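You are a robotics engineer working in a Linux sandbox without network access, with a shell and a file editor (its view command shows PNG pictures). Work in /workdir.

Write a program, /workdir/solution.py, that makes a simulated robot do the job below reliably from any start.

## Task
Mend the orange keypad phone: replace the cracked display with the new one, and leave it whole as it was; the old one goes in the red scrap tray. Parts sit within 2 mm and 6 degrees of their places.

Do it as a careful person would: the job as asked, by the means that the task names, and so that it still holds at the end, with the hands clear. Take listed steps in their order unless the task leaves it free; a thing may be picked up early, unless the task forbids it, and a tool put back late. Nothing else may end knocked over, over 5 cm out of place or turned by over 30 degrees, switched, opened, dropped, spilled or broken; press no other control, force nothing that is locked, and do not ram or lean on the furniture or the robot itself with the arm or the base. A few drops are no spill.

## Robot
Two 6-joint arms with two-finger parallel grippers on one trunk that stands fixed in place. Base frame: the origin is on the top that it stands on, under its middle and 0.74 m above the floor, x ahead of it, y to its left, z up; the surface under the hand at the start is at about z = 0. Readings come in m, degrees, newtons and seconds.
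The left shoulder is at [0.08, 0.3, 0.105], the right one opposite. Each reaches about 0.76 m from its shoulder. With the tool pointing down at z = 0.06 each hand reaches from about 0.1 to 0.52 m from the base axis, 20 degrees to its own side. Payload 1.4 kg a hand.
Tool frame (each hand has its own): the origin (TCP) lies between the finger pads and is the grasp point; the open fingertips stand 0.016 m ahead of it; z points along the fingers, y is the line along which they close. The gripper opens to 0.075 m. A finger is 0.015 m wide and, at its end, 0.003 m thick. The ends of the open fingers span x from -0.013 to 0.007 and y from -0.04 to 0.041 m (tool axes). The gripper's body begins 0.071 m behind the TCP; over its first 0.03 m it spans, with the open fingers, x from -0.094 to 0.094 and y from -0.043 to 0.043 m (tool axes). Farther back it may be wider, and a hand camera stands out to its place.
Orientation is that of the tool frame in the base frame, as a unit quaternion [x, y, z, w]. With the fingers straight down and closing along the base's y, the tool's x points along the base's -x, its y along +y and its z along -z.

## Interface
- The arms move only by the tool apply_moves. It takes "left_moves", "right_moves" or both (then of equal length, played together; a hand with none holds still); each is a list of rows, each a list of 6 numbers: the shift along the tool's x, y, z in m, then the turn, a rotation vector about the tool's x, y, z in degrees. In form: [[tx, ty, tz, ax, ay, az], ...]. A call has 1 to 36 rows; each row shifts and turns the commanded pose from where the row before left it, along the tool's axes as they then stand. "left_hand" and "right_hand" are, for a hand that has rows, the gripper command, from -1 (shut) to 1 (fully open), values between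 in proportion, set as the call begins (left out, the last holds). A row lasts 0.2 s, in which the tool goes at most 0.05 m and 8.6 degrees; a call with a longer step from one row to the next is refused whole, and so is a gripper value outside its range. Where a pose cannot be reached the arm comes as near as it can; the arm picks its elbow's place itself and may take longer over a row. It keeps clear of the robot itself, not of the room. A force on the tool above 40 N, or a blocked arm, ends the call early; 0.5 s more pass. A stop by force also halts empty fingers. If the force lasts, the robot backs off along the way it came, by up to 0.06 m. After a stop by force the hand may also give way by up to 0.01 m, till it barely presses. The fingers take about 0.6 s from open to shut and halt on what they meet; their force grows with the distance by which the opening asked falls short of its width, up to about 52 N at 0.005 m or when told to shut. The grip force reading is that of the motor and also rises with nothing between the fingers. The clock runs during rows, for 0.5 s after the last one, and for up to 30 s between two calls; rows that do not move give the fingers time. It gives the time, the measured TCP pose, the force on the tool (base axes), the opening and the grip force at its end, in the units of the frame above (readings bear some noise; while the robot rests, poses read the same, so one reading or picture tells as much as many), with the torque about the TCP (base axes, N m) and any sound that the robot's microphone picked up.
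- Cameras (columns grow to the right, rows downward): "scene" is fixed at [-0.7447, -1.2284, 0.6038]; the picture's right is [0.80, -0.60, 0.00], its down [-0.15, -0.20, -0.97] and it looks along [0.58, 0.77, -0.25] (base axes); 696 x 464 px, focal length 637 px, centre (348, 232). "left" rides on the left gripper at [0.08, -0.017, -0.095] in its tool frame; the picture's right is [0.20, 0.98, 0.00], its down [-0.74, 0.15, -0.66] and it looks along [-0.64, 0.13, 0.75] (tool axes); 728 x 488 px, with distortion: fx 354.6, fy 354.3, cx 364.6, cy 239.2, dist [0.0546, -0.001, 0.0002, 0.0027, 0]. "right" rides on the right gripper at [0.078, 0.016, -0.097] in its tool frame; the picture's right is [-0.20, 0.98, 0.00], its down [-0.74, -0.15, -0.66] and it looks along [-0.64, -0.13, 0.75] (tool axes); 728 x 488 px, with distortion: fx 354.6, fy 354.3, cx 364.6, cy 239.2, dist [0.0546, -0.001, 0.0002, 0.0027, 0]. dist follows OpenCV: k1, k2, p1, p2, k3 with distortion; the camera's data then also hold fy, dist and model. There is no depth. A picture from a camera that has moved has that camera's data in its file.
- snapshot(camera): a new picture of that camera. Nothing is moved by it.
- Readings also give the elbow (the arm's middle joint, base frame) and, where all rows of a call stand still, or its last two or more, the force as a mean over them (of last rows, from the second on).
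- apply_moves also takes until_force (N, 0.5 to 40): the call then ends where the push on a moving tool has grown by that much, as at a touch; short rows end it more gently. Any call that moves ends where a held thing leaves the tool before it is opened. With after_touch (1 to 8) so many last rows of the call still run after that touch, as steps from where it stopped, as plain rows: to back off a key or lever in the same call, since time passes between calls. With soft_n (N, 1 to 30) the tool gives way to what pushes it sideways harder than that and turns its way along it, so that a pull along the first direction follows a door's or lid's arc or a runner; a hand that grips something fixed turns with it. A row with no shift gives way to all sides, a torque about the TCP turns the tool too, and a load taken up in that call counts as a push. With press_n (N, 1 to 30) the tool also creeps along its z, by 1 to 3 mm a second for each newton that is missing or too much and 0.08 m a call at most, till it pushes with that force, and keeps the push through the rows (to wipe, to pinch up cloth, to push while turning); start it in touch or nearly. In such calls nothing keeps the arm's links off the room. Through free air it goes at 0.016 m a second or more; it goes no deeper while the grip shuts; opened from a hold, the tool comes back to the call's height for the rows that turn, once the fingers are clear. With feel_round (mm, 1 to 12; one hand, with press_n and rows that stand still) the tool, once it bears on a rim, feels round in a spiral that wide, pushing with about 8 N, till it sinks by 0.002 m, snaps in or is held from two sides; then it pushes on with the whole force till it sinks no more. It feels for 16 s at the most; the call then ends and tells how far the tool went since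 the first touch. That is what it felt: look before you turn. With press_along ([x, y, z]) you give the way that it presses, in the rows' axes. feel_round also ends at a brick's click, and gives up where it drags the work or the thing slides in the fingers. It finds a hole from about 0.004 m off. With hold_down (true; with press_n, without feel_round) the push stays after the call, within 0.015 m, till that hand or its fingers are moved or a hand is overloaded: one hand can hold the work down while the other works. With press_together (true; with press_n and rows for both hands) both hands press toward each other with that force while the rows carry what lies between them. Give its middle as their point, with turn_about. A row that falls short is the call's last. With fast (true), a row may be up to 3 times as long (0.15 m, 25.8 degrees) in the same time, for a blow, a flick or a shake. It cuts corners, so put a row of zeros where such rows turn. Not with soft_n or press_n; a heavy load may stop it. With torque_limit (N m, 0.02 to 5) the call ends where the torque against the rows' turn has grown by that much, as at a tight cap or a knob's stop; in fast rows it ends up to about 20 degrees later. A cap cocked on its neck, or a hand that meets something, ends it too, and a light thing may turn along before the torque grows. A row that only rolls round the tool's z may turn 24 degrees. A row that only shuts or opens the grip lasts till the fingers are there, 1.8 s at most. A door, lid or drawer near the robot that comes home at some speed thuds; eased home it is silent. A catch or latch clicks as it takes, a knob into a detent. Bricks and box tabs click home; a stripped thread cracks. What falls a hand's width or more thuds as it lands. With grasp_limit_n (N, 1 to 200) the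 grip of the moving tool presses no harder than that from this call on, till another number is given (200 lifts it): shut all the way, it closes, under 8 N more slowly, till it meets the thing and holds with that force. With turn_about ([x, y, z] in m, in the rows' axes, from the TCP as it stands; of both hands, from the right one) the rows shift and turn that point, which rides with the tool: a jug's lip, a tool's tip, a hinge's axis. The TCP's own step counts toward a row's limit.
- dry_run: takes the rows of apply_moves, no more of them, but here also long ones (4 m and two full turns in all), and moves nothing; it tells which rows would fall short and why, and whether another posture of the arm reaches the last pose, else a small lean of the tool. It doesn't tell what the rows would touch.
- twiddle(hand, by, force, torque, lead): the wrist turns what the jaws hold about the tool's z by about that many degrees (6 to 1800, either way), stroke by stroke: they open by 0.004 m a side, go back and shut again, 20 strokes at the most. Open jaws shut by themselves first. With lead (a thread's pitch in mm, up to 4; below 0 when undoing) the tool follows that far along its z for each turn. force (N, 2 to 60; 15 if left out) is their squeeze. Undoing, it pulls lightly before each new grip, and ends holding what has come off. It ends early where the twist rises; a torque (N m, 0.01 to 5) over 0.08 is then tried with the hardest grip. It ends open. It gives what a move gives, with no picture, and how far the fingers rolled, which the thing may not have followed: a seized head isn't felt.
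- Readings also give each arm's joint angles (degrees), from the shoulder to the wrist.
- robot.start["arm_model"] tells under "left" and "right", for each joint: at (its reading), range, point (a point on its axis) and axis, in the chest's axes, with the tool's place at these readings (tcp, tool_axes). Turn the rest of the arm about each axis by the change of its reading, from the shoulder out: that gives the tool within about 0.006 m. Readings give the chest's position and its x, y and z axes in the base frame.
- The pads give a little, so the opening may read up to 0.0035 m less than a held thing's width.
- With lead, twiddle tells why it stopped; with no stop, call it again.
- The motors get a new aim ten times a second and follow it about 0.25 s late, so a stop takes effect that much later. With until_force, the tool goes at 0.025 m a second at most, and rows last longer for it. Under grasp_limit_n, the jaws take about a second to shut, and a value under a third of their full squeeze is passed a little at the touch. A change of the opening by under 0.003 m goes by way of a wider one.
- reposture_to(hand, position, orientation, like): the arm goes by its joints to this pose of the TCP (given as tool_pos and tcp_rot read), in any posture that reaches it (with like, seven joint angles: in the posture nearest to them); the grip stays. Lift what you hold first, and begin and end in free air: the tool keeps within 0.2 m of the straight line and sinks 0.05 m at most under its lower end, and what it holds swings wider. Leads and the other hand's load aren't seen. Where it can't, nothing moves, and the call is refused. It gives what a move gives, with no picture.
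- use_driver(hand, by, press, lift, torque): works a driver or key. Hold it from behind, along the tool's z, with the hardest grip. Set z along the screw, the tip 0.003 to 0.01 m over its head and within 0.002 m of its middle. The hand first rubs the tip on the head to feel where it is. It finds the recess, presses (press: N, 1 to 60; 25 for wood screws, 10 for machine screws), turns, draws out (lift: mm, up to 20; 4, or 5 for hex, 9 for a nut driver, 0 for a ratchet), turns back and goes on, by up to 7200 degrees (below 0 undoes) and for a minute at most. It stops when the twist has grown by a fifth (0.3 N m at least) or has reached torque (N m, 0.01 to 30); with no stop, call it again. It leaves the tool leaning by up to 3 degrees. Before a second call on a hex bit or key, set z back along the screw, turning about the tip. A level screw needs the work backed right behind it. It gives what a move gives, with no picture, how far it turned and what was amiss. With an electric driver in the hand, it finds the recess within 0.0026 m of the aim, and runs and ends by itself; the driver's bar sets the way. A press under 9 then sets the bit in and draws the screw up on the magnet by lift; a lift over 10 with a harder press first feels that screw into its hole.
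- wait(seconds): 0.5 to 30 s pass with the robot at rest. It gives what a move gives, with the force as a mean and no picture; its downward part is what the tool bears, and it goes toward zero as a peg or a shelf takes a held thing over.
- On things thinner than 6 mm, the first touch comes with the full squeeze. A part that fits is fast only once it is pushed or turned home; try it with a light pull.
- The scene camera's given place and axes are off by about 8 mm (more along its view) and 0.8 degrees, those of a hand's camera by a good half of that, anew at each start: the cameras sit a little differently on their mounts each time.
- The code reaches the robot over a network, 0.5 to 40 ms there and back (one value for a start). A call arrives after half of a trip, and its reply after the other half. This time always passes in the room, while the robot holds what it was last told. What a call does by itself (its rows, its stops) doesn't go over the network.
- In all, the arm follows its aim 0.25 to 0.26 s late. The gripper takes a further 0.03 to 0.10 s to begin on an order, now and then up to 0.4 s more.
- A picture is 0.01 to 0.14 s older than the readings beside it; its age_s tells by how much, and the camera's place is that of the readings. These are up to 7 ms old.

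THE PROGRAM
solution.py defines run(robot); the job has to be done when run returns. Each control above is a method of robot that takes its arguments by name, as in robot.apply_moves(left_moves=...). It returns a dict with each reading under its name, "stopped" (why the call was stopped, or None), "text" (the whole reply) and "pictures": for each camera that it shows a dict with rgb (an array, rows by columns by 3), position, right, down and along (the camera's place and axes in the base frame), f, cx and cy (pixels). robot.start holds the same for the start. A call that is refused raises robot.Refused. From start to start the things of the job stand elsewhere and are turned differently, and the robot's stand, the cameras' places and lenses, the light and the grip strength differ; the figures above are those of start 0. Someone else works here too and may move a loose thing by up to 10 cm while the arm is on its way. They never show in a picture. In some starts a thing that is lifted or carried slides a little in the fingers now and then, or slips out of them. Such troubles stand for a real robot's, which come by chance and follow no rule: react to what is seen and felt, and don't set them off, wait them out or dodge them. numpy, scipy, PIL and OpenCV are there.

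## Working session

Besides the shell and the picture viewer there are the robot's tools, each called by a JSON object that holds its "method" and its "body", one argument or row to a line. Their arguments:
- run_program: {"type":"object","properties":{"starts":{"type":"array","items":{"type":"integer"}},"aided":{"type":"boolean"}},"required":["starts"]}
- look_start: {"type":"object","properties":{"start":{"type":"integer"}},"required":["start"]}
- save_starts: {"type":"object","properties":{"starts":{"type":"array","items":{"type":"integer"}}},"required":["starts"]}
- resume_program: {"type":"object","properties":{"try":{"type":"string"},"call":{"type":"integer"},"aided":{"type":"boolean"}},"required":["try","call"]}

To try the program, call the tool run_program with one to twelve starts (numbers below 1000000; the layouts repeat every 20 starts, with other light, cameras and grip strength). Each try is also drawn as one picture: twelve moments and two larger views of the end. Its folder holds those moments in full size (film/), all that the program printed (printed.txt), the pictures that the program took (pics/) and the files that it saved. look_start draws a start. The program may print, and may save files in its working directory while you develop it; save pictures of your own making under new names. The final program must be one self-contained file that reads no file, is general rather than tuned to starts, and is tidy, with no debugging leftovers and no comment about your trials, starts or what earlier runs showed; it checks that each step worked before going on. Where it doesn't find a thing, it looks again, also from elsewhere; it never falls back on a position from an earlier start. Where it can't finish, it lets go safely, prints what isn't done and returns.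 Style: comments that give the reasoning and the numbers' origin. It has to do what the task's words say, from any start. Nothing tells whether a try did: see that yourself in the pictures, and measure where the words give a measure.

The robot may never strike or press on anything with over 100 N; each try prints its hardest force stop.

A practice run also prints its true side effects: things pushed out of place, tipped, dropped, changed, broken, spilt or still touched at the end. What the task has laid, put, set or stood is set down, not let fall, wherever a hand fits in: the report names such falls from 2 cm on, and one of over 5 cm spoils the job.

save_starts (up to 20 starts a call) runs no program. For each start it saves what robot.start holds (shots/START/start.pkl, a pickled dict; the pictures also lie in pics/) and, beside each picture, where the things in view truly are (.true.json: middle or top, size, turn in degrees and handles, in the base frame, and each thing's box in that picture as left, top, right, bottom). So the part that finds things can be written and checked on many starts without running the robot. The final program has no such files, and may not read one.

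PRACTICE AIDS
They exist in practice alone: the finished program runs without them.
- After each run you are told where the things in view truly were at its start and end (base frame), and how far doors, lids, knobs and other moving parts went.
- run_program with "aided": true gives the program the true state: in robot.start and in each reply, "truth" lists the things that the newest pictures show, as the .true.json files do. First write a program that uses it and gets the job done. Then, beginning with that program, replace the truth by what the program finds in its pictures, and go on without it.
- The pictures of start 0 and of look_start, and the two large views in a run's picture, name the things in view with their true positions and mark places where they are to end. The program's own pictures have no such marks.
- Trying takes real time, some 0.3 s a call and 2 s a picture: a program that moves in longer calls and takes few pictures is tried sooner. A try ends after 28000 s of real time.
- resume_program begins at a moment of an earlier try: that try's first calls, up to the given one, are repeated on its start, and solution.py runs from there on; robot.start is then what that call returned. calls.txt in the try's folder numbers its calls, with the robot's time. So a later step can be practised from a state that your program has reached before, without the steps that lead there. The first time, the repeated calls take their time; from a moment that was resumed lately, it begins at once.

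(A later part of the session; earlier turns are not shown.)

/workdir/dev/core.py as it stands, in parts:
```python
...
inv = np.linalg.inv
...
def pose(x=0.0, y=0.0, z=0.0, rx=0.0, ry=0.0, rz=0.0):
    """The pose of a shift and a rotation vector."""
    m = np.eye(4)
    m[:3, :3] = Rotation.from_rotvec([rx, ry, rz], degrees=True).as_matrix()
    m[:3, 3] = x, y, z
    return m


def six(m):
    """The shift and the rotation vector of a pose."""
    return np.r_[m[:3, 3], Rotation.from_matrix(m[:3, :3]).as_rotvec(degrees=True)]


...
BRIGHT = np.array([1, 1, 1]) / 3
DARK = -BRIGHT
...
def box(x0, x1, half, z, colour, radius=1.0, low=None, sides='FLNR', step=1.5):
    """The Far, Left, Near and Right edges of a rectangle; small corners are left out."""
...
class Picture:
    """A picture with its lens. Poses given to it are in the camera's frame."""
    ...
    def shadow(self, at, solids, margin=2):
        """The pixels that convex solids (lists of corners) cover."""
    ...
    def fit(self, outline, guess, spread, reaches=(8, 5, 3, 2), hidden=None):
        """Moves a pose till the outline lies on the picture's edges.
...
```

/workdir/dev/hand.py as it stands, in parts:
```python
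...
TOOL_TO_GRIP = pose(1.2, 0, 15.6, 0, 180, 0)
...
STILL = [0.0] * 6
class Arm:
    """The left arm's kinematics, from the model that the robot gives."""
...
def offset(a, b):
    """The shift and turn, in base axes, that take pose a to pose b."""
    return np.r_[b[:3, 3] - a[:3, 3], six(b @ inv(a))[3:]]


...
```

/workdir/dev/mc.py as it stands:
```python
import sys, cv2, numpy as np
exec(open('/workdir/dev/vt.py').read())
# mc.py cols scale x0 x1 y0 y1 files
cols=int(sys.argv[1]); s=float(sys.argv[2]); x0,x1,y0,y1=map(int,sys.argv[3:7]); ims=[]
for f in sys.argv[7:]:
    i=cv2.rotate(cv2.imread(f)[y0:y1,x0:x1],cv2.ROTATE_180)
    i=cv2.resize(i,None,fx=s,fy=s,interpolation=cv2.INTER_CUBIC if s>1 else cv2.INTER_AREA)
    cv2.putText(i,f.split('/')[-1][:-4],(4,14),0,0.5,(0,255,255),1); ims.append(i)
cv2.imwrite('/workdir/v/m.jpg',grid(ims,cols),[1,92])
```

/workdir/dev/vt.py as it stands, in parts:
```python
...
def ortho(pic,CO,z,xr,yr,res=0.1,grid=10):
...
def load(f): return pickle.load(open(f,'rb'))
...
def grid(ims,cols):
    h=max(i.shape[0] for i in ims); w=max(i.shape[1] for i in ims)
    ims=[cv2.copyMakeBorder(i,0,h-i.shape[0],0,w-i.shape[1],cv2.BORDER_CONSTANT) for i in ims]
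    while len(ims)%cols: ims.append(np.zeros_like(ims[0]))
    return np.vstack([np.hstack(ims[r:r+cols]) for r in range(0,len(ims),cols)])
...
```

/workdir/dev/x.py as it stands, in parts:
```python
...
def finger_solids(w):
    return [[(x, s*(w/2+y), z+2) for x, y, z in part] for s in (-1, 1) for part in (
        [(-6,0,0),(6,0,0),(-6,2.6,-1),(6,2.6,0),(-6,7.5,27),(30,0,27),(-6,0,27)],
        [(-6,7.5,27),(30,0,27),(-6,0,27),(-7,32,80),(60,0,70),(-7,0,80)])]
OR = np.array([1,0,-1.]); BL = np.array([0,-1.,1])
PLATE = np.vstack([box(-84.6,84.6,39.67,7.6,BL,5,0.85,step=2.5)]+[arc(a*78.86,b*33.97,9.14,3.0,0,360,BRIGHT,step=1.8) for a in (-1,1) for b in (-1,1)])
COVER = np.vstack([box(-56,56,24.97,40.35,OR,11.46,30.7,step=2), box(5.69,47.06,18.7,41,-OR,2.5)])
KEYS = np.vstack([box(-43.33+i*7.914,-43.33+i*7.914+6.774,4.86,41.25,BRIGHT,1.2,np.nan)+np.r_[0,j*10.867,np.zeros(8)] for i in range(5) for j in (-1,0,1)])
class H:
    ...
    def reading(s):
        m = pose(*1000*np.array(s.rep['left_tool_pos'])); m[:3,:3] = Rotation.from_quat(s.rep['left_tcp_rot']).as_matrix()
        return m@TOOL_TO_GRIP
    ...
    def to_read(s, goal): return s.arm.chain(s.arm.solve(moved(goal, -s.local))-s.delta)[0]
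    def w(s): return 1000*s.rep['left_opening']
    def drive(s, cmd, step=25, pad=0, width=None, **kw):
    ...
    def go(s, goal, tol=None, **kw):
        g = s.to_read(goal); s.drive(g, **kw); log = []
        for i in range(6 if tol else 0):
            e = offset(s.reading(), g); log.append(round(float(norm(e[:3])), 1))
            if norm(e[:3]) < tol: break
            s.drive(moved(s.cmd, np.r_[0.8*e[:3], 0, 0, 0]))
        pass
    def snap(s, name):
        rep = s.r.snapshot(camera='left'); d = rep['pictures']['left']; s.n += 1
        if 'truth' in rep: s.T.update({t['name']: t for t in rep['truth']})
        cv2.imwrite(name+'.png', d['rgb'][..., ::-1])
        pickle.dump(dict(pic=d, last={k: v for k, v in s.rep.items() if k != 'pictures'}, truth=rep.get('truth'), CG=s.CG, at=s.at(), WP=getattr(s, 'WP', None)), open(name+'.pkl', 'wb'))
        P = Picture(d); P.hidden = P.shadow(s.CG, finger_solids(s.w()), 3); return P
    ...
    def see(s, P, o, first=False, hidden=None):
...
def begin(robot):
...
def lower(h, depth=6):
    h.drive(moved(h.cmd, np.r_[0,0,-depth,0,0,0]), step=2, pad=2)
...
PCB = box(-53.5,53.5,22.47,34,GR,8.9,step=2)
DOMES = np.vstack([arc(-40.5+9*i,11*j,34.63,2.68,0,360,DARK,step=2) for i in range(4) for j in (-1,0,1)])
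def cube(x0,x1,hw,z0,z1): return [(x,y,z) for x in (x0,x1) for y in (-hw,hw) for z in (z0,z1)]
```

{"method": "run_program", "body": {
  "starts": [2],
  "aided": true
}}

```text
start 2: the program ran to its end; ended at 28 s after 58 calls; force stops 0; side effects: none; picture: runs/011_start2/film.png
truly, at the start (base frame, m): new display middle [0.165, 0.096, 0.016], turned -107.0 degrees; white key mat middle [0.234, 0.188, 0.038], turned -90.0 degrees; green keypad phone body middle [0.258, 0.188, 0.031], turned -90.0 degrees; orange front cover middle [0.258, 0.188, 0.036], turned -90.0 degrees; cracked display middle [0.282, 0.188, 0.036], turned -90.0 degrees; scrap tray top [0.328, 0.038, 0.004], turned -90.0 degrees; phone rebuild leaflet middle [0.527, -0.352, 0.133], turned -90.0 degrees; keypad phone leaflet middle [0.538, 0.23, 0.133], turned -90.0 degrees; stripped grey chassis middle [0.273, -0.352, 0.027], turned -90.0 degrees; beige parts board middle [0.258, 0.348, 0.007], turned -90.0 degrees; teal logic board middle [0.313, -0.141, 0.016], turned -90.0 degrees; white parts board middle [0.273, -0.187, 0.007], turned -90.0 degrees; square camera module middle [0.259, -0.179, 0.018], turned -90.0 degrees; blue earphone socket middle [0.259, -0.131, 0.017], turned -90.0 degrees; green port board middle [0.213, -0.145, 0.016], turned -90.0 degrees; grey parts board middle [0.273, -0.517, 0.009], turned -90.0 degrees
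truly, at the end (base frame, m): new display middle [0.165, 0.096, 0.016], turned -107.0 degrees; white key mat middle [0.234, 0.188, 0.038], turned -90.0 degrees; green keypad phone body middle [0.258, 0.188, 0.031], turned -90.0 degrees; steel display retainer middle [0.279, 0.188, 0.037], turned -90.0 degrees; orange front cover middle [0.258, 0.188, 0.036], turned -90.0 degrees; cracked display middle [0.282, 0.188, 0.036], turned -90.0 degrees; scrap tray top [0.328, 0.038, 0.004], turned -90.0 degrees; phone rebuild leaflet middle [0.527, -0.352, 0.133], turned -90.0 degrees; black spares board middle [0.165, 0.096, 0.007], turned -107.0 degrees; stripped grey chassis middle [0.273, -0.352, 0.027], turned -90.0 degrees; beige parts board middle [0.258, 0.348, 0.007], turned -90.0 degrees; red scrap tray middle [0.328, 0.038, 0.01], turned -90.0 degrees; teal logic board middle [0.313, -0.141, 0.016], turned -90.0 degrees; white parts board middle [0.273, -0.187, 0.007], turned -90.0 degrees; square camera module middle [0.259, -0.179, 0.018], turned -90.0 degrees; blue earphone socket middle [0.259, -0.131, 0.017], turned -90.0 degrees
02] dj [-0.2  0.5 -0.3 -0.2  0.1 -0.2] lagj [-0.   -0.14  0.26 -0.28 -0.15 -0.08]
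[2.4 0.6 0. ] read [ 2.    0.33 -1.2 ] seen [ 2.25  0.11 -0.96  0.03  0.11 -0.01] dj [-0.2  0.6 -0.4 -0.1  0.1 -0.1] lagj [-0.06 -0.26  0.39 -0.38 -0.14 -0.24]
[2.4 0.9 0. ] read [ 2.    0.33 -1.2 ] seen [ 2.27  0.12 -0.95  0.03  0.11 -0.01] dj [-0.2  0.6 -0.4 -0.1  0.1 -0.1] lagj [-0.12 -0.29  0.41 -0.38 -0.14 -0.29]
[2.4 1.2 0. ] read [ 2.1   0.33 -1.2 ] seen [ 2.28  0.12 -0.94  0.03  0.11 -0.01] dj [-0.2  0.6 -0.4 -0.1  0.1 -0.1] lagj [-0.17 -0.31  0.44 -0.38 -0.14 -0.35]
[2.4 1.5 0. ] read [ 2.6   0.63 -1.5 ] seen [ 2.97  0.64 -1.06 -0.02  0.02 -0.01] dj [-0.3  0.6 -0.4 -0.3  0.1 -0.3] lagj [-0.13 -0.34  0.47 -0.18 -0.13 -0.21]
[2.4 1.8 0. ] read [ 2.3   0.73 -1.3 ] seen [ 2.85  0.71 -1.03 -0.01  0.06 -0.01] dj [-0.3  0.6 -0.3 -0.2  0.1 -0.3] lagj [-0.19 -0.36  0.39 -0.29 -0.13 -0.27]
[2.4 2.1 0. ] read [ 2.4   0.73 -1.4 ] seen [ 2.84  0.72 -1.03 -0.01  0.06 -0.  ] dj [-0.3  0.6 -0.3 -0.2  0.1 -0.3] lagj [-0.25 -0.39  0.42 -0.29 -0.12 -0.32]
[2.4 2.4 0. ] read [ 2.7   1.63 -1.8 ] seen [ 2.82  1.56 -1.58 -0.    0.11 -0.03] dj [-0.5  0.6 -0.2 -0.3  0.1 -0.5] lagj [-0.1  -0.41  0.34 -0.19 -0.12 -0.18]
[ 2.4  2.4 -0.4] read [ 2.83  0.74 -2.  ] seen [ 3.24  1.37 -1.79 -0.04 -0.01 -0.02] dj [-0.3  0.6 -0.2 -0.5  0.1 -0.4] lagj [-0.3  -0.39  0.42 -0.08 -0.12 -0.28]
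[ 2.4  2.4 -0.8] read [ 2.4  1.8 -3. ] seen [ 2.45  1.88 -2.67 -0.02  0.08 -0.1 ] dj [-0.5  0.5  0.1 -0.6  0.1 -0.6] lagj [-0.1  -0.27  0.19 -0.07 -0.12 -0.08]
[ 2.4  2.4 -1.2] read [ 2.4  1.7 -3. ] seen [ 2.44  1.89 -2.67 -0.01  0.09 -0.1 ] dj [-0.5  0.5  0.1 -0.6  0.1 -0.6] lagj [-0.1  -0.25  0.26 -0.16 -0.12 -0.08]
[ 2.4  2.4 -1.6] read [ 2.63  1.4  -3.5 ] seen [ 2.74  1.76 -3.18 -0.05 -0.01 -0.09] dj [-0.4  0.5  0.2 -0.8  0.1 -0.5] lagj [-0.2  -0.23  0.23 -0.06 -0.12 -0.18]
[ 2.4  2.4 -2. ] read [ 2.53  1.4  -3.5 ] seen [ 2.73  1.76 -3.21 -0.04 -0.01 -0.09] dj [-0.4  0.5  0.2 -0.8  0.1 -0.5] lagj [-0.2  -0.21  0.3  -0.15 -0.12 -0.18]
[ 2.4  2.4 -2.4] read [ 1.37  1.9  -4.6 ] seen [ 1.83  2.19 -4.29  0.02  0.15 -0.09] dj [-0.4  0.5  0.5 -1.   0.1 -0.5] lagj [-0.2  -0.19  0.07 -0.04 -0.12 -0.18]
[ 2.4  2.4 -2.8] read [ 1.37  1.9  -4.6 ] seen [ 1.83  2.2  -4.31  0.    0.15 -0.08] dj [-0.4  0.5  0.5 -0.9  0.1 -0.5] lagj [-0.2  -0.16  0.14 -0.23 -0.12 -0.18]
[ 2.4  2.4 -3.2] read [ 1.4   1.61 -5.3 ] seen [ 1.77  2.22 -5.11 -0.01  0.11 -0.08] dj [-0.4  0.5  0.7 -1.2  0.1 -0.5] lagj [-0.2  -0.14  0.01 -0.02 -0.12 -0.18]
```

```bash
cd /workdir; cat runs/011_start2/printed.txt
```

```text
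calib 0.9117647058823529
   see 0.95 504 PG [-6.77 -7.33 99.27 -1.52 -3.95 -0.74] miss [ 0.76 -6.81 -1.33 -1.07 -4.07 -0.5 ]
   see 0.94 500 PG [ 0.32  0.01 56.98  0.12 -0.03 -0.09] miss [-0.11 -0.37  0.13  0.01 -0.17 -0.22]
delta [ 0.26 -0.69 -0.24 -3.24  0.81 -0.12]
[0 0 0] read [-0.07  0.   -0.2 ] seen [ 0.  0.  0. -0.  0.  0.] dj [ 0.   0.   0.  -0.1  0.1  0.1] lagj [ 0.05 -0.09  0.44 -0.42 -0.17 -0.13]
[0 0 0] read [-0.07  0.   -0.2 ] seen [-0.01  0.02 -0.02 -0.   -0.01  0.01] dj [ 0.   0.   0.  -0.1  0.1  0.1] lagj [ 0.05 -0.09  0.44 -0.42 -0.17 -0.13]
[0 0 0] read [-0.07  0.   -0.3 ] seen [-0.02  0.03 -0.03  0.01  0.    0.01] dj [ 0.   0.   0.  -0.1  0.1  0.1] lagj [ 0.05 -0.09  0.44 -0.42 -0.17 -0.13]
[0.3 0.  0. ] read [-0.1  0.  -0.3] seen [-0.02  0.06 -0.07 -0.01  0.01  0.02] dj [ 0.   0.   0.  -0.1  0.1  0.1] lagj [ 0.02 -0.03  0.38 -0.41 -0.16 -0.16]
[0.6 0.  0. ] read [-0.16  0.13 -1.19] seen [-0.07  0.22 -0.95  0.1   0.23 -0.  ] dj [ 0.   0.2  0.  -0.1  0.1  0. ] lagj [-0.   -0.17  0.32 -0.41 -0.16 -0.08]
[0.9 0.  0. ] read [-0.26  0.03 -1.19] seen [-0.06  0.22 -0.95  0.11  0.22 -0.01] dj [ 0.   0.2  0.  -0.1  0.1  0. ] lagj [-0.03 -0.11  0.25 -0.4  -0.16 -0.1 ]
[1.2 0.  0. ] read [ 0.6   0.73 -1.2 ] seen [ 0.75  0.69 -1.06  0.02  0.13  0.  ] dj [-0.2  0.3  0.  -0.2  0.1 -0.1] lagj [ 0.15 -0.15  0.19 -0.3  -0.16 -0.03]
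[1.5 0.  0. ] read [ 0.5   0.63 -1.2 ] seen [ 0.76  0.7  -1.07  0.03  0.12  0.  ] dj [-0.2  0.3  0.  -0.2  0.1 -0.1] lagj [ 0.12 -0.09  0.13 -0.29 -0.16 -0.05]
[1.8 0.  0. ] read [ 0.5   0.73 -1.2 ] seen [ 0.76  0.71 -1.08  0.02  0.12  0.  ] dj [-0.2  0.3  0.  -0.2  0.1 -0.1] lagj [ 0.1  -0.03  0.06 -0.29 -0.16 -0.08]
[2.1 0.  0. ] read [ 0.7   0.83 -1.  ] seen [ 0.99  0.66 -0.94  0.01  0.09 -0.02] dj [-0.2  0.3  0.  -0.1  0.1 -0.2] lagj [ 0.08  0.03 -0.   -0.38 -0.15 -0.  ]
[2.4 0.  0. ] read [ 0.7   0.63 -1.  ] seen [ 1.    0.67 -0.93  0.01  0.09 -0.02] dj [-0.2  0.3 -0.1 -0.2  0.1 -0.1] lagj [ 0.05  0.08  0.03 -0.28 -0.15 -0.12]
[2.4 0.3 0. ] read [ 2.1   0.53 -1.1 ] seen [ 2.24  0.11 -0.96  0.03  0.12 -0.02] dj [-0.2  0.5 -0.3 -0.2  0.1 -0.2] lagj [-0.   -0.14  0.26 -0.28 -0.15 -0.08]
[2.4 0.6 0. ] read [ 2.    0.33 -1.2 ] seen [ 2.25  0.11 -0.96  0.03  0.11 -0.01] dj [-0.2  0.6 -0.4 -0.1  0.1 -0.1] lagj [-0.06 -0.26  0.39 -0.38 -0.14 -0.24]
[2.4 0.9 0. ] read [ 2.    0.33 -1.2 ] seen [ 2.27  0.12 -0.95  0.03  0.11 -0.01] dj [-0.2  0.6 -0.4 -0.1  0.1 -0.1] lagj [-0.12 -0.29  0.41 -0.38 -0.14 -0.29]
[2.4 1.2 0. ] read [ 2.1   0.33 -1.2 ] seen [ 2.28  0.12 -0.94  0.03  0.11 -0.01] dj [-0.2  0.6 -0.4 -0.1  0.1 -0.1] lagj [-0.17 -0.31  0.44 -0.38 -0.14 -0.35]
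[2.4 1.5 0. ] read [ 2.6   0.63 -1.5 ] seen [ 2.97  0.64 -1.06 -0.02  0.02 -0.01] dj [-0.3  0.6 -0.4 -0.3  0.1 -0.3] lagj [-0.13 -0.34  0.47 -0.18 -0.13 -0.21]
[2.4 1.8 0. ] read [ 2.3   0.73 -1.3 ] seen [ 2.85  0.71 -1.03 -0.01  0.06 -0.01] dj [-0.3  0.6 -0.3 -0.2  0.1 -0.3] lagj [-0.19 -0.36  0.39 -0.29 -0.13 -0.27]
[2.4 2.1 0. ] read [ 2.4   0.73 -1.4 ] seen [ 2.84  0.72 -1.03 -0.01  0.06 -0.  ] dj [-0.3  0.6 -0.3 -0.2  0.1 -0.3] lagj [-0.25 -0.39  0.42 -0.29 -0.12 -0.32]
[2.4 2.4 0. ] read [ 2.7   1.63 -1.8 ] seen [ 2.82  1.56 -1.58 -0.    0.11 -0.03] dj [-0.5  0.6 -0.2 -0.3  0.1 -0.5] lagj [-0.1  -0.41  0.34 -0.19 -0.12 -0.18]
[ 2.4  2.4 -0.4] read [ 2.83  0.74 -2.  ] seen [ 3.24  1.37 -1.79 -0.04 -0.01 -0.02] dj [-0.3  0.6 -0.2 -0.5  0.1 -0.4] lagj [-0.3  -0.39  0.42 -0.08 -0.12 -0.28]
[ 2.4  2.4 -0.8] read [ 2.4  1.8 -3. ] seen [ 2.45  1.88 -2.67 -0.02  0.08 -0.1 ] dj [-0.5  0.5  0.1 -0.6  0.1 -0.6] lagj [-0.1  -0.27  0.19 -0.07 -0.12 -0.08]
[ 2.4  2.4 -1.2] read [ 2.4  1.7 -3. ] seen [ 2.44  1.89 -2.67 -0.01  0.09 -0.1 ] dj [-0.5  0.5  0.1 -0.6  0.1 -0.6] lagj [-0.1  -0.25  0.26 -0.16 -0.12 -0.08]
[ 2.4  2.4 -1.6] read [ 2.63  1.4  -3.5 ] seen [ 2.74  1.76 -3.18 -0.05 -0.01 -0.09] dj [-0.4  0.5  0.2 -0.8  0.1 -0.5] lagj [-0.2  -0.23  0.23 -0.06 -0.12 -0.18]
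[ 2.4  2.4 -2. ] read [ 2.53  1.4  -3.5 ] seen [ 2.73  1.76 -3.21 -0.04 -0.01 -0.09] dj [-0.4  0.5  0.2 -0.8  0.1 -0.5] lagj [-0.2  -0.21  0.3  -0.15 -0.12 -0.18]
[ 2.4  2.4 -2.4] read [ 1.37  1.9  -4.6 ] seen [ 1.83  2.19 -4.29  0.02  0.15 -0.09] dj [-0.4  0.5  0.5 -1.   0.1 -0.5] lagj [-0.2  -0.19  0.07 -0.04 -0.12 -0.18]
[ 2.4  2.4 -2.8] read [ 1.37  1.9  -4.6 ] seen [ 1.83  2.2  -4.31  0.    0.15 -0.08] dj [-0.4  0.5  0.5 -0.9  0.1 -0.5] lagj [-0.2  -0.16  0.14 -0.23 -0.12 -0.18]
[ 2.4  2.4 -3.2] read [ 1.4   1.61 -5.3 ] seen [ 1.77  2.22 -5.11 -0.01  0.11 -0.08] dj [-0.4  0.5  0.7 -1.2  0.1 -0.5] lagj [-0.2  -0.14  0.01 -0.02 -0.12 -0.18]
```

```bash
cd /workdir; ls runs/008_start2/*.pkl | tr '\n' ' '; python3 - <<'E'
exec(open('dev/core.py').read()); exec(open('dev/hand.py').read()); exec(open('dev/x.py').read()); exec(open('dev/vt.py').read())
import glob
ims=[]
for f in sorted(glob.glob('runs/008_start2/e*.pkl'))[:4]:
    d=load(f); P=Picture(d['pic']); g=d['CG']@inv(d['at'])@d['WP']; o=np.vstack([PLATE,PCB,DOMES])
    P.hidden=P.shadow(d['CG'],finger_solids(1000*d['last']['left_opening']),3)
    at,sh,n=P.fit(o,g,(3,3,3,2,2,2)); print(f,sh,n,inv(at)[:3,3])
    im=ortho(d['pic'],at,35.5,(-58,58),(-27,27),0.14); ims.append((255*(im/255.)**0.6).astype(np.uint8))
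cv2.imwrite('v/m.jpg',grid(ims,2),[1,92])
E
```

```text
runs/008_start2/c_a.pkl runs/008_start2/c_g.pkl runs/008_start2/c_laid.pkl runs/008_start2/c_pre.pkl runs/008_start2/c_up.pkl runs/008_start2/d0.pkl runs/008_start2/d1.pkl runs/008_start2/d2.pkl runs/008_start2/d3.pkl runs/008_start2/d4.pkl runs/008_start2/d_a.pkl runs/008_start2/d_g.pkl runs/008_start2/d_laid.pkl runs/008_start2/d_pre.pkl runs/008_start2/d_up.pkl runs/008_start2/e0.pkl runs/008_start2/e1.pkl runs/008_start2/e2.pkl runs/008_start2/e3.pkl runs/008_start2/e4.pkl runs/008_start2/m_a.pkl runs/008_start2/m_g.pkl runs/008_start2/m_laid.pkl runs/008_start2/m_pre.pkl runs/008_start2/m_up.pkl runs/008_start2/q0.pkl runs/008_start2/q1.pkl runs/008_start2/q2.pkl runs/008_start2/q3.pkl runs/008_start2/r0.pkl runs/008_start2/r1.pkl runs/008_start2/r2.pkl runs/008_start2/r3.pkl runs/008_start2/r4.pkl runs/008_start2/r_a.pkl runs/008_start2/r_g.pkl runs/008_start2/r_laid.pkl runs/008_start2/r_pre.pkl runs/008_start2/r_up.pkl runs/008_start2/s1.pkl runs/008_start2/s2.pkl runs/008_start2/e0.pkl 0.9753086419753086 316 [-52.851 -20.694 184.443]
runs/008_start2/e1.pkl 0.984375 315 [-12.333 -16.529 184.473]
runs/008_start2/e2.pkl 0.980349344978166 449 [ 24.613  -2.875 186.909]
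runs/008_start2/e3.pkl 0.8847058823529412 376 [ -5.595 -93.937 178.   ]
```

View /workdir/v/m.jpg

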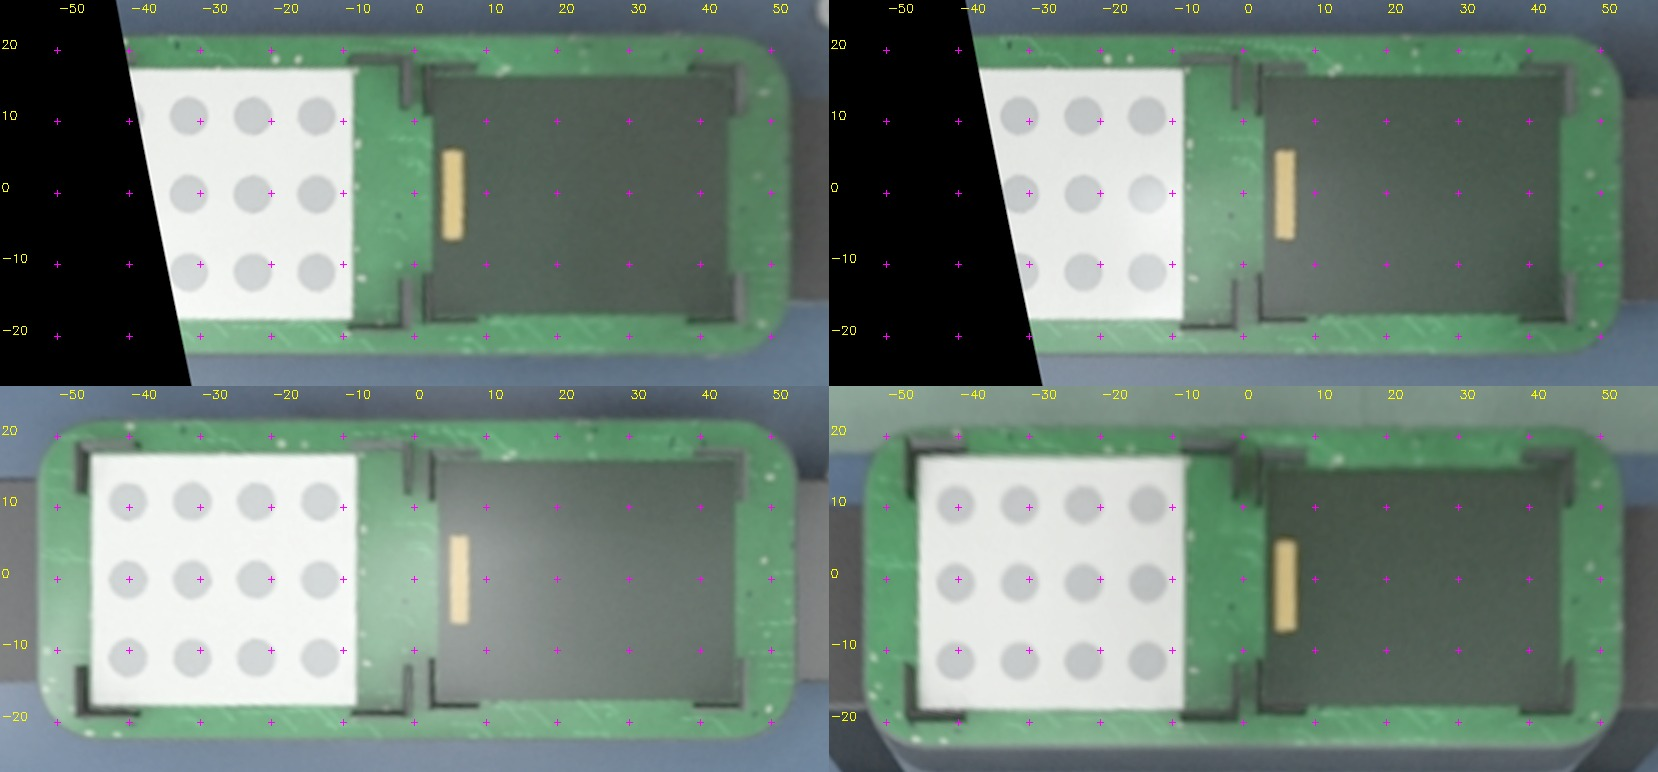

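```bash
cd /workdir
cat > dev/e1.py <<'E'
def run(robot):
    h = begin(robot); ALL = np.vstack([PLATE, COVER, KEYS]); W = lambda *a, **k: h.WP@pose(*a, **k)
    def take(tag, x, z, w, o):
        h.go(W(x,0,48), width=w+12, pad=2); h.see(h.snap(tag+'_a'), o)
        h.go(W(x,0,z), tol=0.6); h.drive(h.cmd, width=0, pad=5); h.go(W(x,0,55), step=5)
    def lay(tag, x, y, z, w, yaw=0):
        h.go(W(x,y,55,rz=yaw)); h.go(W(x,y,z+3,rz=yaw), step=10); lower(h)
        h.drive(h.cmd, width=w+10, pad=3); h.go(W(x,y,60,rz=yaw))
    take('c', 0, 31.5, 50, ALL); lay('c', -15, 213, 6, 50)
    take('m', -24, 35.3, 36, np.vstack([PLATE, KEYS])); lay('m', -35, 119, 14, 36)
    o = np.vstack([PLATE,PCB,DOMES]); take('r', 24, 35, 40, o); lay('r', 50, 163, 6.5, 40)
    h.go(W(24,0,48), width=46, pad=2); h.see(h.snap('d_a'), o)
    h.go(W(24,0,35), tol=0.6); h.drive(h.cmd, width=0, pad=5)
    h.r = None; h.__dict__.pop('r'); pickle.dump({k: (v.__dict__ if k == 'arm' else v) for k, v in h.__dict__.items()}, open('/workdir/dev/state.pk', 'wb'))
E
cat dev/core.py dev/hand.py dev/x.py dev/e1.py > solution.py
```

```text
(no output)
```

{"method": "run_program", "body": {
  "starts": [2],
  "aided": true
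}}

```text
start 2: the program ran to its end; ended at 62 s after 52 calls; force stops 0; side effects: kp cracked is still touched; picture: runs/012_start2/film.png
truly, at the start (base frame, m): new display middle [0.165, 0.096, 0.016], turned -107.0 degrees; white key mat middle [0.234, 0.188, 0.038], turned -90.0 degrees; green keypad phone body middle [0.258, 0.188, 0.031], turned -90.0 degrees; orange front cover middle [0.258, 0.188, 0.036], turned -90.0 degrees; cracked display middle [0.282, 0.188, 0.036], turned -90.0 degrees; scrap tray top [0.328, 0.038, 0.004], turned -90.0 degrees; phone rebuild leaflet middle [0.527, -0.352, 0.133], turned -90.0 degrees; keypad phone leaflet middle [0.538, 0.23, 0.133], turned -90.0 degrees; stripped grey chassis middle [0.273, -0.352, 0.027], turned -90.0 degrees; beige parts board middle [0.258, 0.348, 0.007], turned -90.0 degrees; teal logic board middle [0.313, -0.141, 0.016], turned -90.0 degrees; white parts board middle [0.273, -0.187, 0.007], turned -90.0 degrees; square camera module middle [0.259, -0.179, 0.018], turned -90.0 degrees; blue earphone socket middle [0.259, -0.131, 0.017], turned -90.0 degrees; green port board middle [0.213, -0.145, 0.016], turned -90.0 degrees; grey parts board middle [0.273, -0.517, 0.009], turned -90.0 degrees
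truly, at the end (base frame, m): new display middle [0.165, 0.096, 0.016], turned -107.0 degrees; white key mat middle [0.222, 0.306, 0.018], turned -90.0 degrees; green keypad phone body middle [0.258, 0.188, 0.031], turned -90.0 degrees; steel display retainer middle [0.301, 0.351, 0.009], turned -90.0 degrees; orange front cover middle [0.243, 0.4, 0.011], turned -90.0 degrees; cracked display middle [0.282, 0.188, 0.037], turned -90.0 degrees; scrap tray top [0.328, 0.038, 0.004], turned -90.0 degrees; phone rebuild leaflet middle [0.527, -0.352, 0.133], turned -90.0 degrees; black spares board middle [0.165, 0.096, 0.007], turned -107.0 degrees; red scrap tray middle [0.328, 0.038, 0.01], turned -90.0 degrees; stripped grey chassis middle [0.273, -0.352, 0.027], turned -90.0 degrees; beige parts board middle [0.258, 0.348, 0.007], turned -90.0 degrees; teal logic board middle [0.313, -0.141, 0.016], turned -90.0 degrees; white parts board middle [0.273, -0.187, 0.007], turned -90.0 degrees; square camera module middle [0.259, -0.179, 0.018], turned -90.0 degrees; blue earphone socket middle [0.259, -0.131, 0.017], turned -90.0 degrees
calib 0.9117647058823529
   see 0.95 504 PG [-6.77 -7.33 99.27 -1.52 -3.95 -0.74] miss [ 0.76 -6.81 -1.33 -1.07 -4.07 -0.5 ]
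   see 0.93 498 PG [ 1.14 -0.1  57.16  0.01 -0.59  0.04] miss [-0.07 -0.32  0.06  0.02 -0.16 -0.22]
delta [ 0.27 -0.63 -0.3  -3.24  0.81 -0.1 ]
   see 0.96 486 PG [ 0.54  0.41 49.49 -0.02 -0.16  0.12] miss [ 0.22  0.01 -0.05 -0.04 -0.03  0.09]
   ! None [('heard', 'pop')]
   see 0.92 279 PG [-25.33   1.54  47.18  -0.28   0.01   0.06] miss [-0.05  0.46  0.15 -0.23  0.14  0.06]
   see 0.93 313 PG [22.05  1.25 48.04  0.21  0.24 -0.03] miss [ 0.29 -0.01 -0.23  0.22  0.07 -0.1 ]
   ! None [('heard', 'pop')]
   see 0.95 300 PG [21.82  2.42 48.53 -0.02  0.38  0.3 ] miss [ 0.38  0.66  0.02 -0.01  0.02  0.1 ]
```

```bash
cd /workdir; tail -3 runs/012_start2/calls.txt; ls dev runs/012_start2
```

```text
50 59.7 s apply_moves
51 60.5 s apply_moves
52 62.4 s apply_moves
dev:
ba_fing.py
ba_in.py
ba_phone.py
core.py
e1.py
fing.pkl
hand.py
in.pkl
kin.py
lib0.py
mc.py
mont.py
ph.pkl
state.pk
vt.py
x.py

runs/012_start2:
c_a.pkl
c_a.png
calls.txt
d_a.pkl
d_a.png
film
film.png
m_a.pkl
m_a.png
pics
printed.txt
r_a.pkl
r_a.png
s1.pkl
s1.png
s2.pkl
s2.png
solution.py
```

```bash
cd /workdir; cat dev/ba_in.py | cut -c1-260; python3 dev/mc.py 3 1.6 150 490 60 330 runs/008_start2/{d_up,m_up,r_up,c_up,d_pre,r_pre}.png
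```

```text
exec(open('dev/vt.py').read()); exec(open('dev/core.py').read()); exec(open('dev/hand.py').read()); exec(open('dev/x.py').read())
GR=np.array([-.5,1,-.5])
q=dict(bL=53.5,bW=22.5,br=8,bz=34, s0=-46,s1=-8.5,sw=17.7,sz=34.1, dx=-41,dp=9,dy=11,dr=2.7, e0=3,e1=45,ew=17,ez=34.1,g0=5,g1=7.3,gw=6,
  D0=3,D1=45,Dw=17,Dz=38,Dl=34,G0=9.5,G1=43.7,Gw=15.5,Gz=38,P0=3.5,P1=7.7,Pw=9,Pz=38.3,
  R0=.5,R1=47.5,Rw=20,Rz=39,Rl=34,W0=9.5,W1=43.5,Ww=15.3,Wl=38.3,T0=-5.5,Tw=10,Tz=35,
  M0=-46,M1=-2,Mw=18,Mz=38,Ml=35)
def body(q,st):
    r=[rbox(-q['bL'],q['bL'],q['bW'],q['bz'],GR,40,12,q['br'],na=6)]
    if st in 'edr':
        r.append(rbox(q['s0'],q['s1'],q['sw'],q['sz'],BRIGHT,10,10,8*0+1)[[*range(10),*range(11,17),*range(23,27),*range(33,39)]])
        r+=[arc(q['dx']+i*q['dp'],j*q['dy'],q['sz'],q['dr'],0,360,DARK,None,2*np.pi*q['dr']/8) for i in range(4) for j in (-1,0,1)]
    if st=='e':
        r.append(rbox(q['e0'],q['e1'],q['ew'],q['ez'],-GR,14,10,7.5)); r.append(rbox(q['g0'],q['g1'],q['gw'],q['ez'],BRIGHT,2,6,0.5))
    return np.vstack(r)
def disp(q):
    return np.vstack([rbox(q['D0'],q['D1'],q['Dw'],q['Dz'],BRIGHT,14,10,7,q['Dl']),rbox(q['G0'],q['G1'],q['Gw'],q['Gz'],DARK,20,20,1),rbox(q['P0'],q['P1'],q['Pw'],q['Pz'],OR,3,10,.6)])
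def ret(q,st):
    r=[rbox(q['R0'],q['R1'],q['Rw'],q['Rz'],-GR,24,20,2,q['Rl'],sides='FLR'),hole(rbox(q['W0'],q['W1'],q['Ww'],q['Rz'],BRIGHT,20,20,1,q['Wl']))]
    if st=='r':
        r+=[rbox(q['T0'],0,q['Tw'],q['Tz'],-GR,3,10,1,sides='N'),seg((q['T0']+1,-q['Tw'],q['Tz']),(-1.5,-q['Tw'],q['Tz']),-GR,3),seg((-1.5,q['Tw'],q['Tz']),(q['T0']+1,q['Tw'],q['Tz']),-GR,3)]
        r+=[seg((q['R0'],s*15+3,q['Rz']),(q['R0'],s*15-3,q['Rz']),BRIGHT,4,q['Rl']) for s in (-1,1)]
    return np.vstack(r)
def mat(q): return np.vstack([rbox(q['M0'],q['M1'],q['Mw'],q['Mz'],BRIGHT,20,16,3,q['Ml']),KEYS])
def model(q,st):
    r=[PLATE,body(q,st)]
    if st=='d': r.append(disp(q))
    if st in 'rm': r.append(ret(q,st))
    if st=='m': r.append(mat(q))
    return np.vstack(r)
obs=[];poses={}
for st in 'edrm':
    for f in sorted(glob.glob(('runs/007_start2/' if st=='m' else 'runs/008_start2/')+st+'[0-9].pkl')):
        d=load(f); CP=d['CG']@inv(d['at'])@d['WP']; P=Picture(d['pic']); P.hidden=P.shadow(d['CG'],finger_solids(75),3)
        CP,sh,n=P.fit(PLATE,CP,(2,2,2,1,1,1),(5,3,2)); poses[f]=CP
        obs.append((P,lambda q,ps,f=f,st=st:[(model(q,st),ps[f])]))
q,poses=bundle(None,q,list(q),obs,poses,{},rounds=(3,3,2,2),psig=1.0)
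pickle.dump((q,poses),open('dev/in.pkl','wb'))
cv2.imwrite('v/m.jpg',grid([draw(P,fn(q,poses),2,(200,550,0,250)) for P,fn in [obs[i] for i in (5,10,15,8,13,18)]],3),[1,90])
```

View /workdir/v/m.jpg

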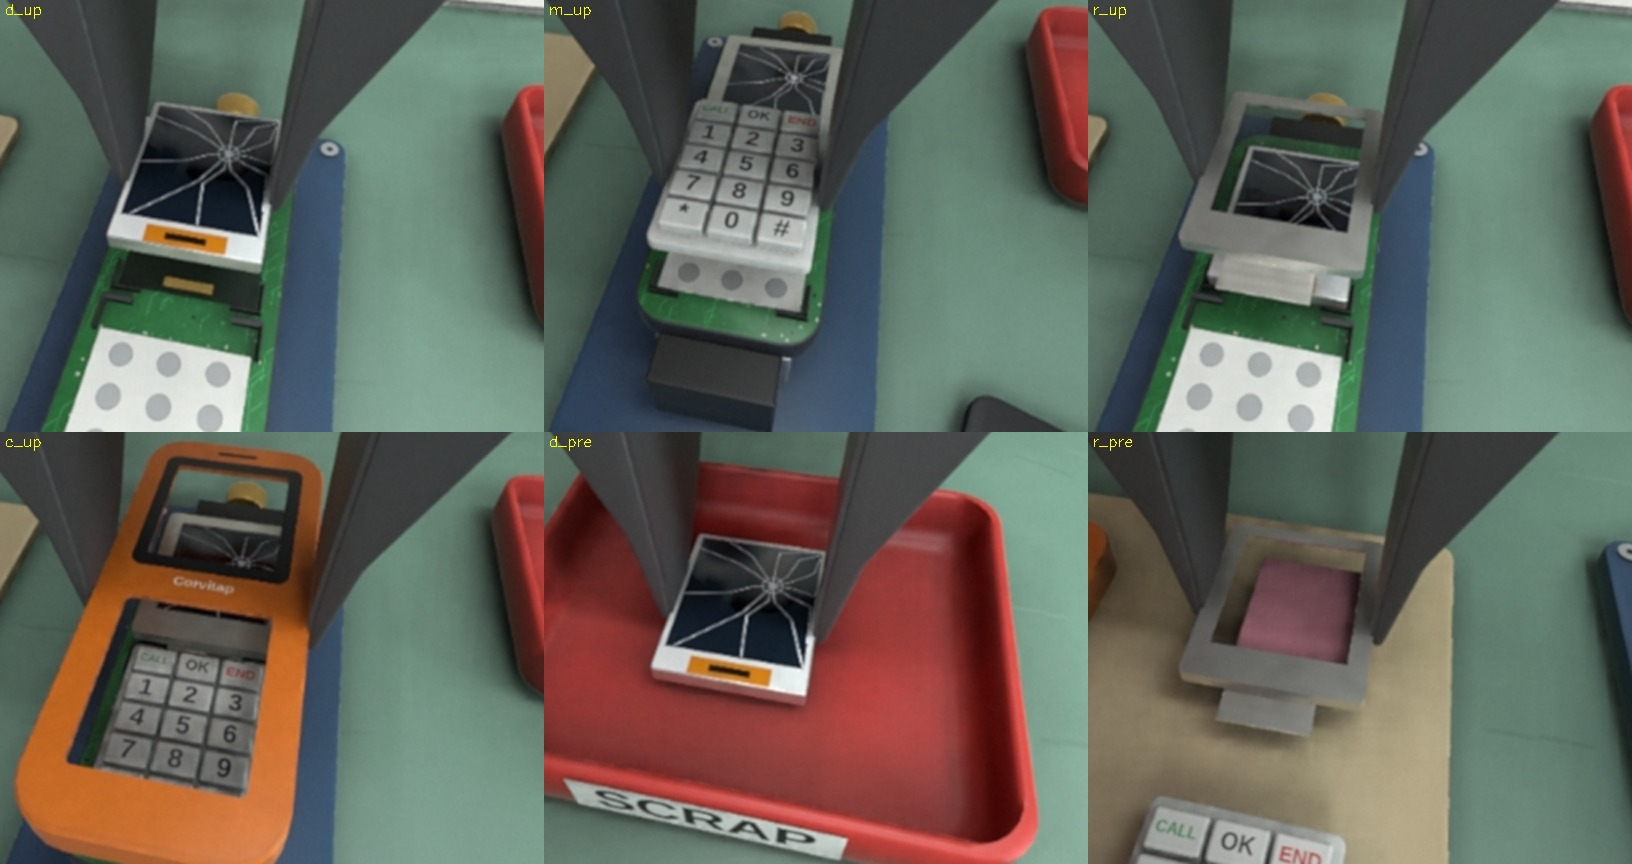

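```bash
cd /workdir; cat >> dev/x.py <<'E'
DISPLAY = np.vstack([box(3.04,45.05,16.98,38.39,BRIGHT,1.5,34.49), box(9.41,43.67,15.38,38.11,DARK), box(3.56,7.66,8.85,38.39,OR,.6)])
def restore(robot, f):
    h = H.__new__(H); h.__dict__.update(pickle.load(open(f, 'rb'))); a = Arm.__new__(Arm); a.__dict__.update(h.arm); h.arm = a; h.r = robot; h.rep = robot.start; return h
def path(h, goals, **kw):
    way = [h.cmd]+[h.to_read(g) for g in goals]; h.cmd = way[-1]; way = [w@inv(TOOL_TO_GRIP) for w in way]
    h.rep = h.r.apply_moves(left_moves=[[float(v) for v in six(inv(a)@b)*[.001,.001,.001,1,1,1]] for a, b in zip(way, way[1:])], **kw)
    if h.rep['stopped'] or 'heard' in h.rep: print('  !', h.rep['stopped'], h.rep.get('heard'))
def ramp(keys):
    out = []
    for (a, _), (b, n) in zip(keys, keys[1:]): out += [np.array(a)+(np.array(b)-np.array(a))*(i+1)/n for i in range(n)]
    return out
E
cat > dev/e1.py <<'E'
def run(robot):
    h = restore(robot, '/workdir/dev/state.pk'); o = np.vstack([PLATE,PCB,DOMES]); C = pose(24,0,34.5); K = pose(45,17,34.5)
    GP = [inv(h.at())@h.WP]
    def look(tag):
        P = h.snap('t'); at = P.fit(DISPLAY, h.CG@GP[0], (2,2,2,2,2,1), (4,3,2)); 
        hid = P.shadow(at[0], [cube(3,45,17,34.5,38.4)]); ph = P.fit(o, h.CG@inv(h.at())@h.WP, (3,3,3,2,2,2), (4,3,2), hid)
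        GP[0] = inv(h.CG)@at[0]; PG = inv(ph[0])@h.CG; h.local = np.zeros(6); h.local = offset(h.at(), h.WP@PG)
        print(tag, 'part', six(inv(C)@inv(ph[0])@at[0]@C), 'inhand', six(GP[0]@C), '%.2f %.2f' % (at[1], ph[1]), 'F', h.rep['left_wrist_force'])
    def G(v, about=K): return h.WP@about@pose(*v)@inv(about)@inv(GP[0])
    look('start'); rng = np.random.default_rng(1)
    for k in range(8):
        e = np.r_[rng.uniform(-.7,.7,2),0,0,0,0]
        h.go(G((0,0,8,0,0,0)), step=4); h.go(G((-2.5,-2.5,4,-4,3.5,.5)), tol=0.8)
        path(h, [G(v+e) for v in ramp([((-2.5,-2.5,4,-4,3.5,.5),0), ((-2.5,-2.5,-2,-4,3.5,.5),4), ((-2.5,3,-2.5,-4,3.5,.5),4), ((-2.5,2.5,-2.5,0,3.5,.5),5), ((3,2,-2.5,0,3.5,.5),4), ((2,1.5,-3,0,0,.5),5), ((0,0,-3,0,0,0),3)])]); look('tilt')
    for k in range(6):
        e = np.r_[rng.uniform(-.7,.7,2),0,0,0,0]
        h.go(G((0,0,8,0,0,0)), step=4); h.go(G((0,0,3,0,0,0)+e), tol=0.8); h.go(G((0,0,0,0,0,0)+e), step=1); look('plain')
        h.rep = robot.apply_moves(left_moves=[STILL]*2, press_n=4, feel_round=3); h.cmd = h.reading(); look(' feel')
        print('     ', h.rep['stopped'], [l for l in h.rep['text'].split('\n') if not l.startswith(('left_','right_','chest','time','left j','truth'))])
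E
cat dev/core.py dev/hand.py dev/x.py dev/e1.py > solution.py
```

```text
(no output)
```

{"method": "resume_program", "body": {
  "try": "012_start2",
  "call": 52
}}

```text
start 2: the program ran to its end; ended at 284 s after 112 calls; force stops 0; side effects: kp cracked is still touched; picture: runs/013_start2/film.png
truly, at the start (base frame, m): new display middle [0.165, 0.096, 0.016], turned -107.0 degrees; white key mat middle [0.234, 0.188, 0.038], turned -90.0 degrees; green keypad phone body middle [0.258, 0.188, 0.031], turned -90.0 degrees; orange front cover middle [0.258, 0.188, 0.036], turned -90.0 degrees; cracked display middle [0.282, 0.188, 0.036], turned -90.0 degrees; scrap tray top [0.328, 0.038, 0.004], turned -90.0 degrees; phone rebuild leaflet middle [0.527, -0.352, 0.133], turned -90.0 degrees; keypad phone leaflet middle [0.538, 0.23, 0.133], turned -90.0 degrees; stripped grey chassis middle [0.273, -0.352, 0.027], turned -90.0 degrees; beige parts board middle [0.258, 0.348, 0.007], turned -90.0 degrees; teal logic board middle [0.313, -0.141, 0.016], turned -90.0 degrees; white parts board middle [0.273, -0.187, 0.007], turned -90.0 degrees; square camera module middle [0.259, -0.179, 0.018], turned -90.0 degrees; blue earphone socket middle [0.259, -0.131, 0.017], turned -90.0 degrees; green port board middle [0.213, -0.145, 0.016], turned -90.0 degrees; grey parts board middle [0.273, -0.517, 0.009], turned -90.0 degrees
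truly, at the end (base frame, m): new display middle [0.165, 0.096, 0.016], turned -107.0 degrees; white key mat middle [0.222, 0.306, 0.018], turned -90.0 degrees; green keypad phone body middle [0.258, 0.188, 0.031], turned -90.0 degrees; steel display retainer middle [0.301, 0.351, 0.009], turned -90.0 degrees; orange front cover middle [0.243, 0.4, 0.011], turned -90.0 degrees; cracked display middle [0.282, 0.188, 0.037], turned -89.0 degrees; scrap tray top [0.328, 0.038, 0.004], turned -90.0 degrees; phone rebuild leaflet middle [0.527, -0.352, 0.133], turned -90.0 degrees; black spares board middle [0.165, 0.096, 0.007], turned -107.0 degrees; red scrap tray middle [0.328, 0.038, 0.01], turned -90.0 degrees; stripped grey chassis middle [0.273, -0.352, 0.027], turned -90.0 degrees; beige parts board middle [0.258, 0.348, 0.007], turned -90.0 degrees; teal logic board middle [0.313, -0.141, 0.016], turned -90.0 degrees; white parts board middle [0.273, -0.187, 0.007], turned -90.0 degrees; square camera module middle [0.259, -0.179, 0.018], turned -90.0 degrees; blue earphone socket middle [0.259, -0.131, 0.017], turned -90.0 degrees
0.01  0.14  0.28 -0.09 -0.34] 0.96 0.95 F [0.3, -0.4, 4.9]
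tilt part [-0.39 -1.48  2.05 -1.04 -0.12  0.05] inhand [ 0.21  0.    0.12  0.11 -0.16 -0.52] 0.99 0.95 F [1.3, -0.1, 2.9]
tilt part [-0.36 -0.08  0.8  -0.57  0.43  0.32] inhand [ 0.24 -0.05  0.12  0.04 -0.15 -0.55] 0.98 0.95 F [2.0, -0.4, 2.6]
tilt part [-0.7  -0.    0.62  0.01  0.09  0.23] inhand [ 0.19  0.    0.17  0.26 -0.16 -0.31] 1.00 0.95 F [1.1, -0.2, 1.6]
tilt part [-1.92 -1.92  2.57 -0.89  0.26  0.03] inhand [ 0.17  0.01  0.19  0.13 -0.16 -0.49] 0.99 0.95 F [0.4, -0.7, 3.5]
plain part [-1.09 -1.2   2.45 -0.78  0.06 -0.22] inhand [ 0.25 -0.03  0.08  0.   -0.23 -0.63] 0.98 0.95 F [-0.1, 0.1, -0.5]
 feel part [-0.62 -0.47  0.98  1.29 -0.77  0.19] inhand [ 0.25  0.03  0.08  0.27 -0.07 -0.41] 1.00 0.95 F [0.7, 1.4, 5.0]
      None ['the left tool went since the first touch: [-0.0001, 0.0003, -0.001]']
plain part [ 0.23 -4.16  1.92 -0.97 -0.09 -0.45] inhand [ 0.34  0.03 -0.01  0.09 -0.11 -0.5 ] 0.99 0.95 F [-0.4, 0.1, 7.4]
 feel part [ 0.02 -4.15  1.78 -3.22  1.35 -0.73] inhand [ 0.35  0.01 -0.   -0.05 -0.22 -0.55] 0.98 0.95 F [-2.4, 0.4, 6.7]
      None ['the left tool went since the first touch: [0.0002, 0.0006, -0.0001]']
plain part [-0.02  0.1   0.62 -0.14  0.32  0.44] inhand [ 0.28  0.03  0.09  0.27 -0.29 -0.31] 0.98 0.95 F [-1.0, 0.6, 6.6]
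 feel part [ 0.05  0.17  0.78  0.18  0.96 -0.03] inhand [ 0.27  0.03  0.1   0.1  -0.38 -0.36] 1.00 0.95 F [-4.0, 1.1, 6.6]
      None ['the left tool went since the first touch: [0.0003, 0.0, 0.0001]']
plain part [0.08 0.11 0.42 0.35 0.14 0.34] inhand [ 0.35  0.04  0.04  0.14 -0.44 -0.31] 0.98 0.95 F [1.3, -1.3, 8.0]
 feel part [ 0.09  0.18  0.74  0.14  0.99 -0.01] inhand [ 0.29  0.03  0.1   0.09 -0.46 -0.37] 1.00 0.95 F [-1.0, -0.7, 6.3]
      None ['the left tool went since the first touch: [0.0003, 0.0001, 0.0003]']
plain part [0.05 0.09 0.55 0.47 0.22 0.28] inhand [ 0.29  0.02  0.12  0.08 -0.48 -0.34] 0.99 0.95 F [1.1, -0.8, 8.1]
 feel part [ 0.12  0.12  0.48  0.58 -0.05  0.11] inhand [ 0.34  0.06  0.08  0.15 -0.56 -0.24] 0.97 0.95 F [-3.8, 2.1, 5.4]
      None ['the left tool went since the first touch: [0.0, -0.0001, 0.0]']
plain part [ 0.16 -0.25  0.53  0.79 -0.43  0.19] inhand [ 0.37  0.08  0.03  0.2  -0.57 -0.21] 0.98 0.95 F [-0.2, -0.1, 8.8]
 feel part [ 0.11 -0.22  0.55  1.47 -0.44  0.82] inhand [ 0.47  0.15 -0.09  0.23 -0.5  -0.18] 0.95 0.95 F [1.4, 1.3, 7.6]
      None ['the left tool went since the first touch: [-0.0002, -0.0002, 0.0001]']
```

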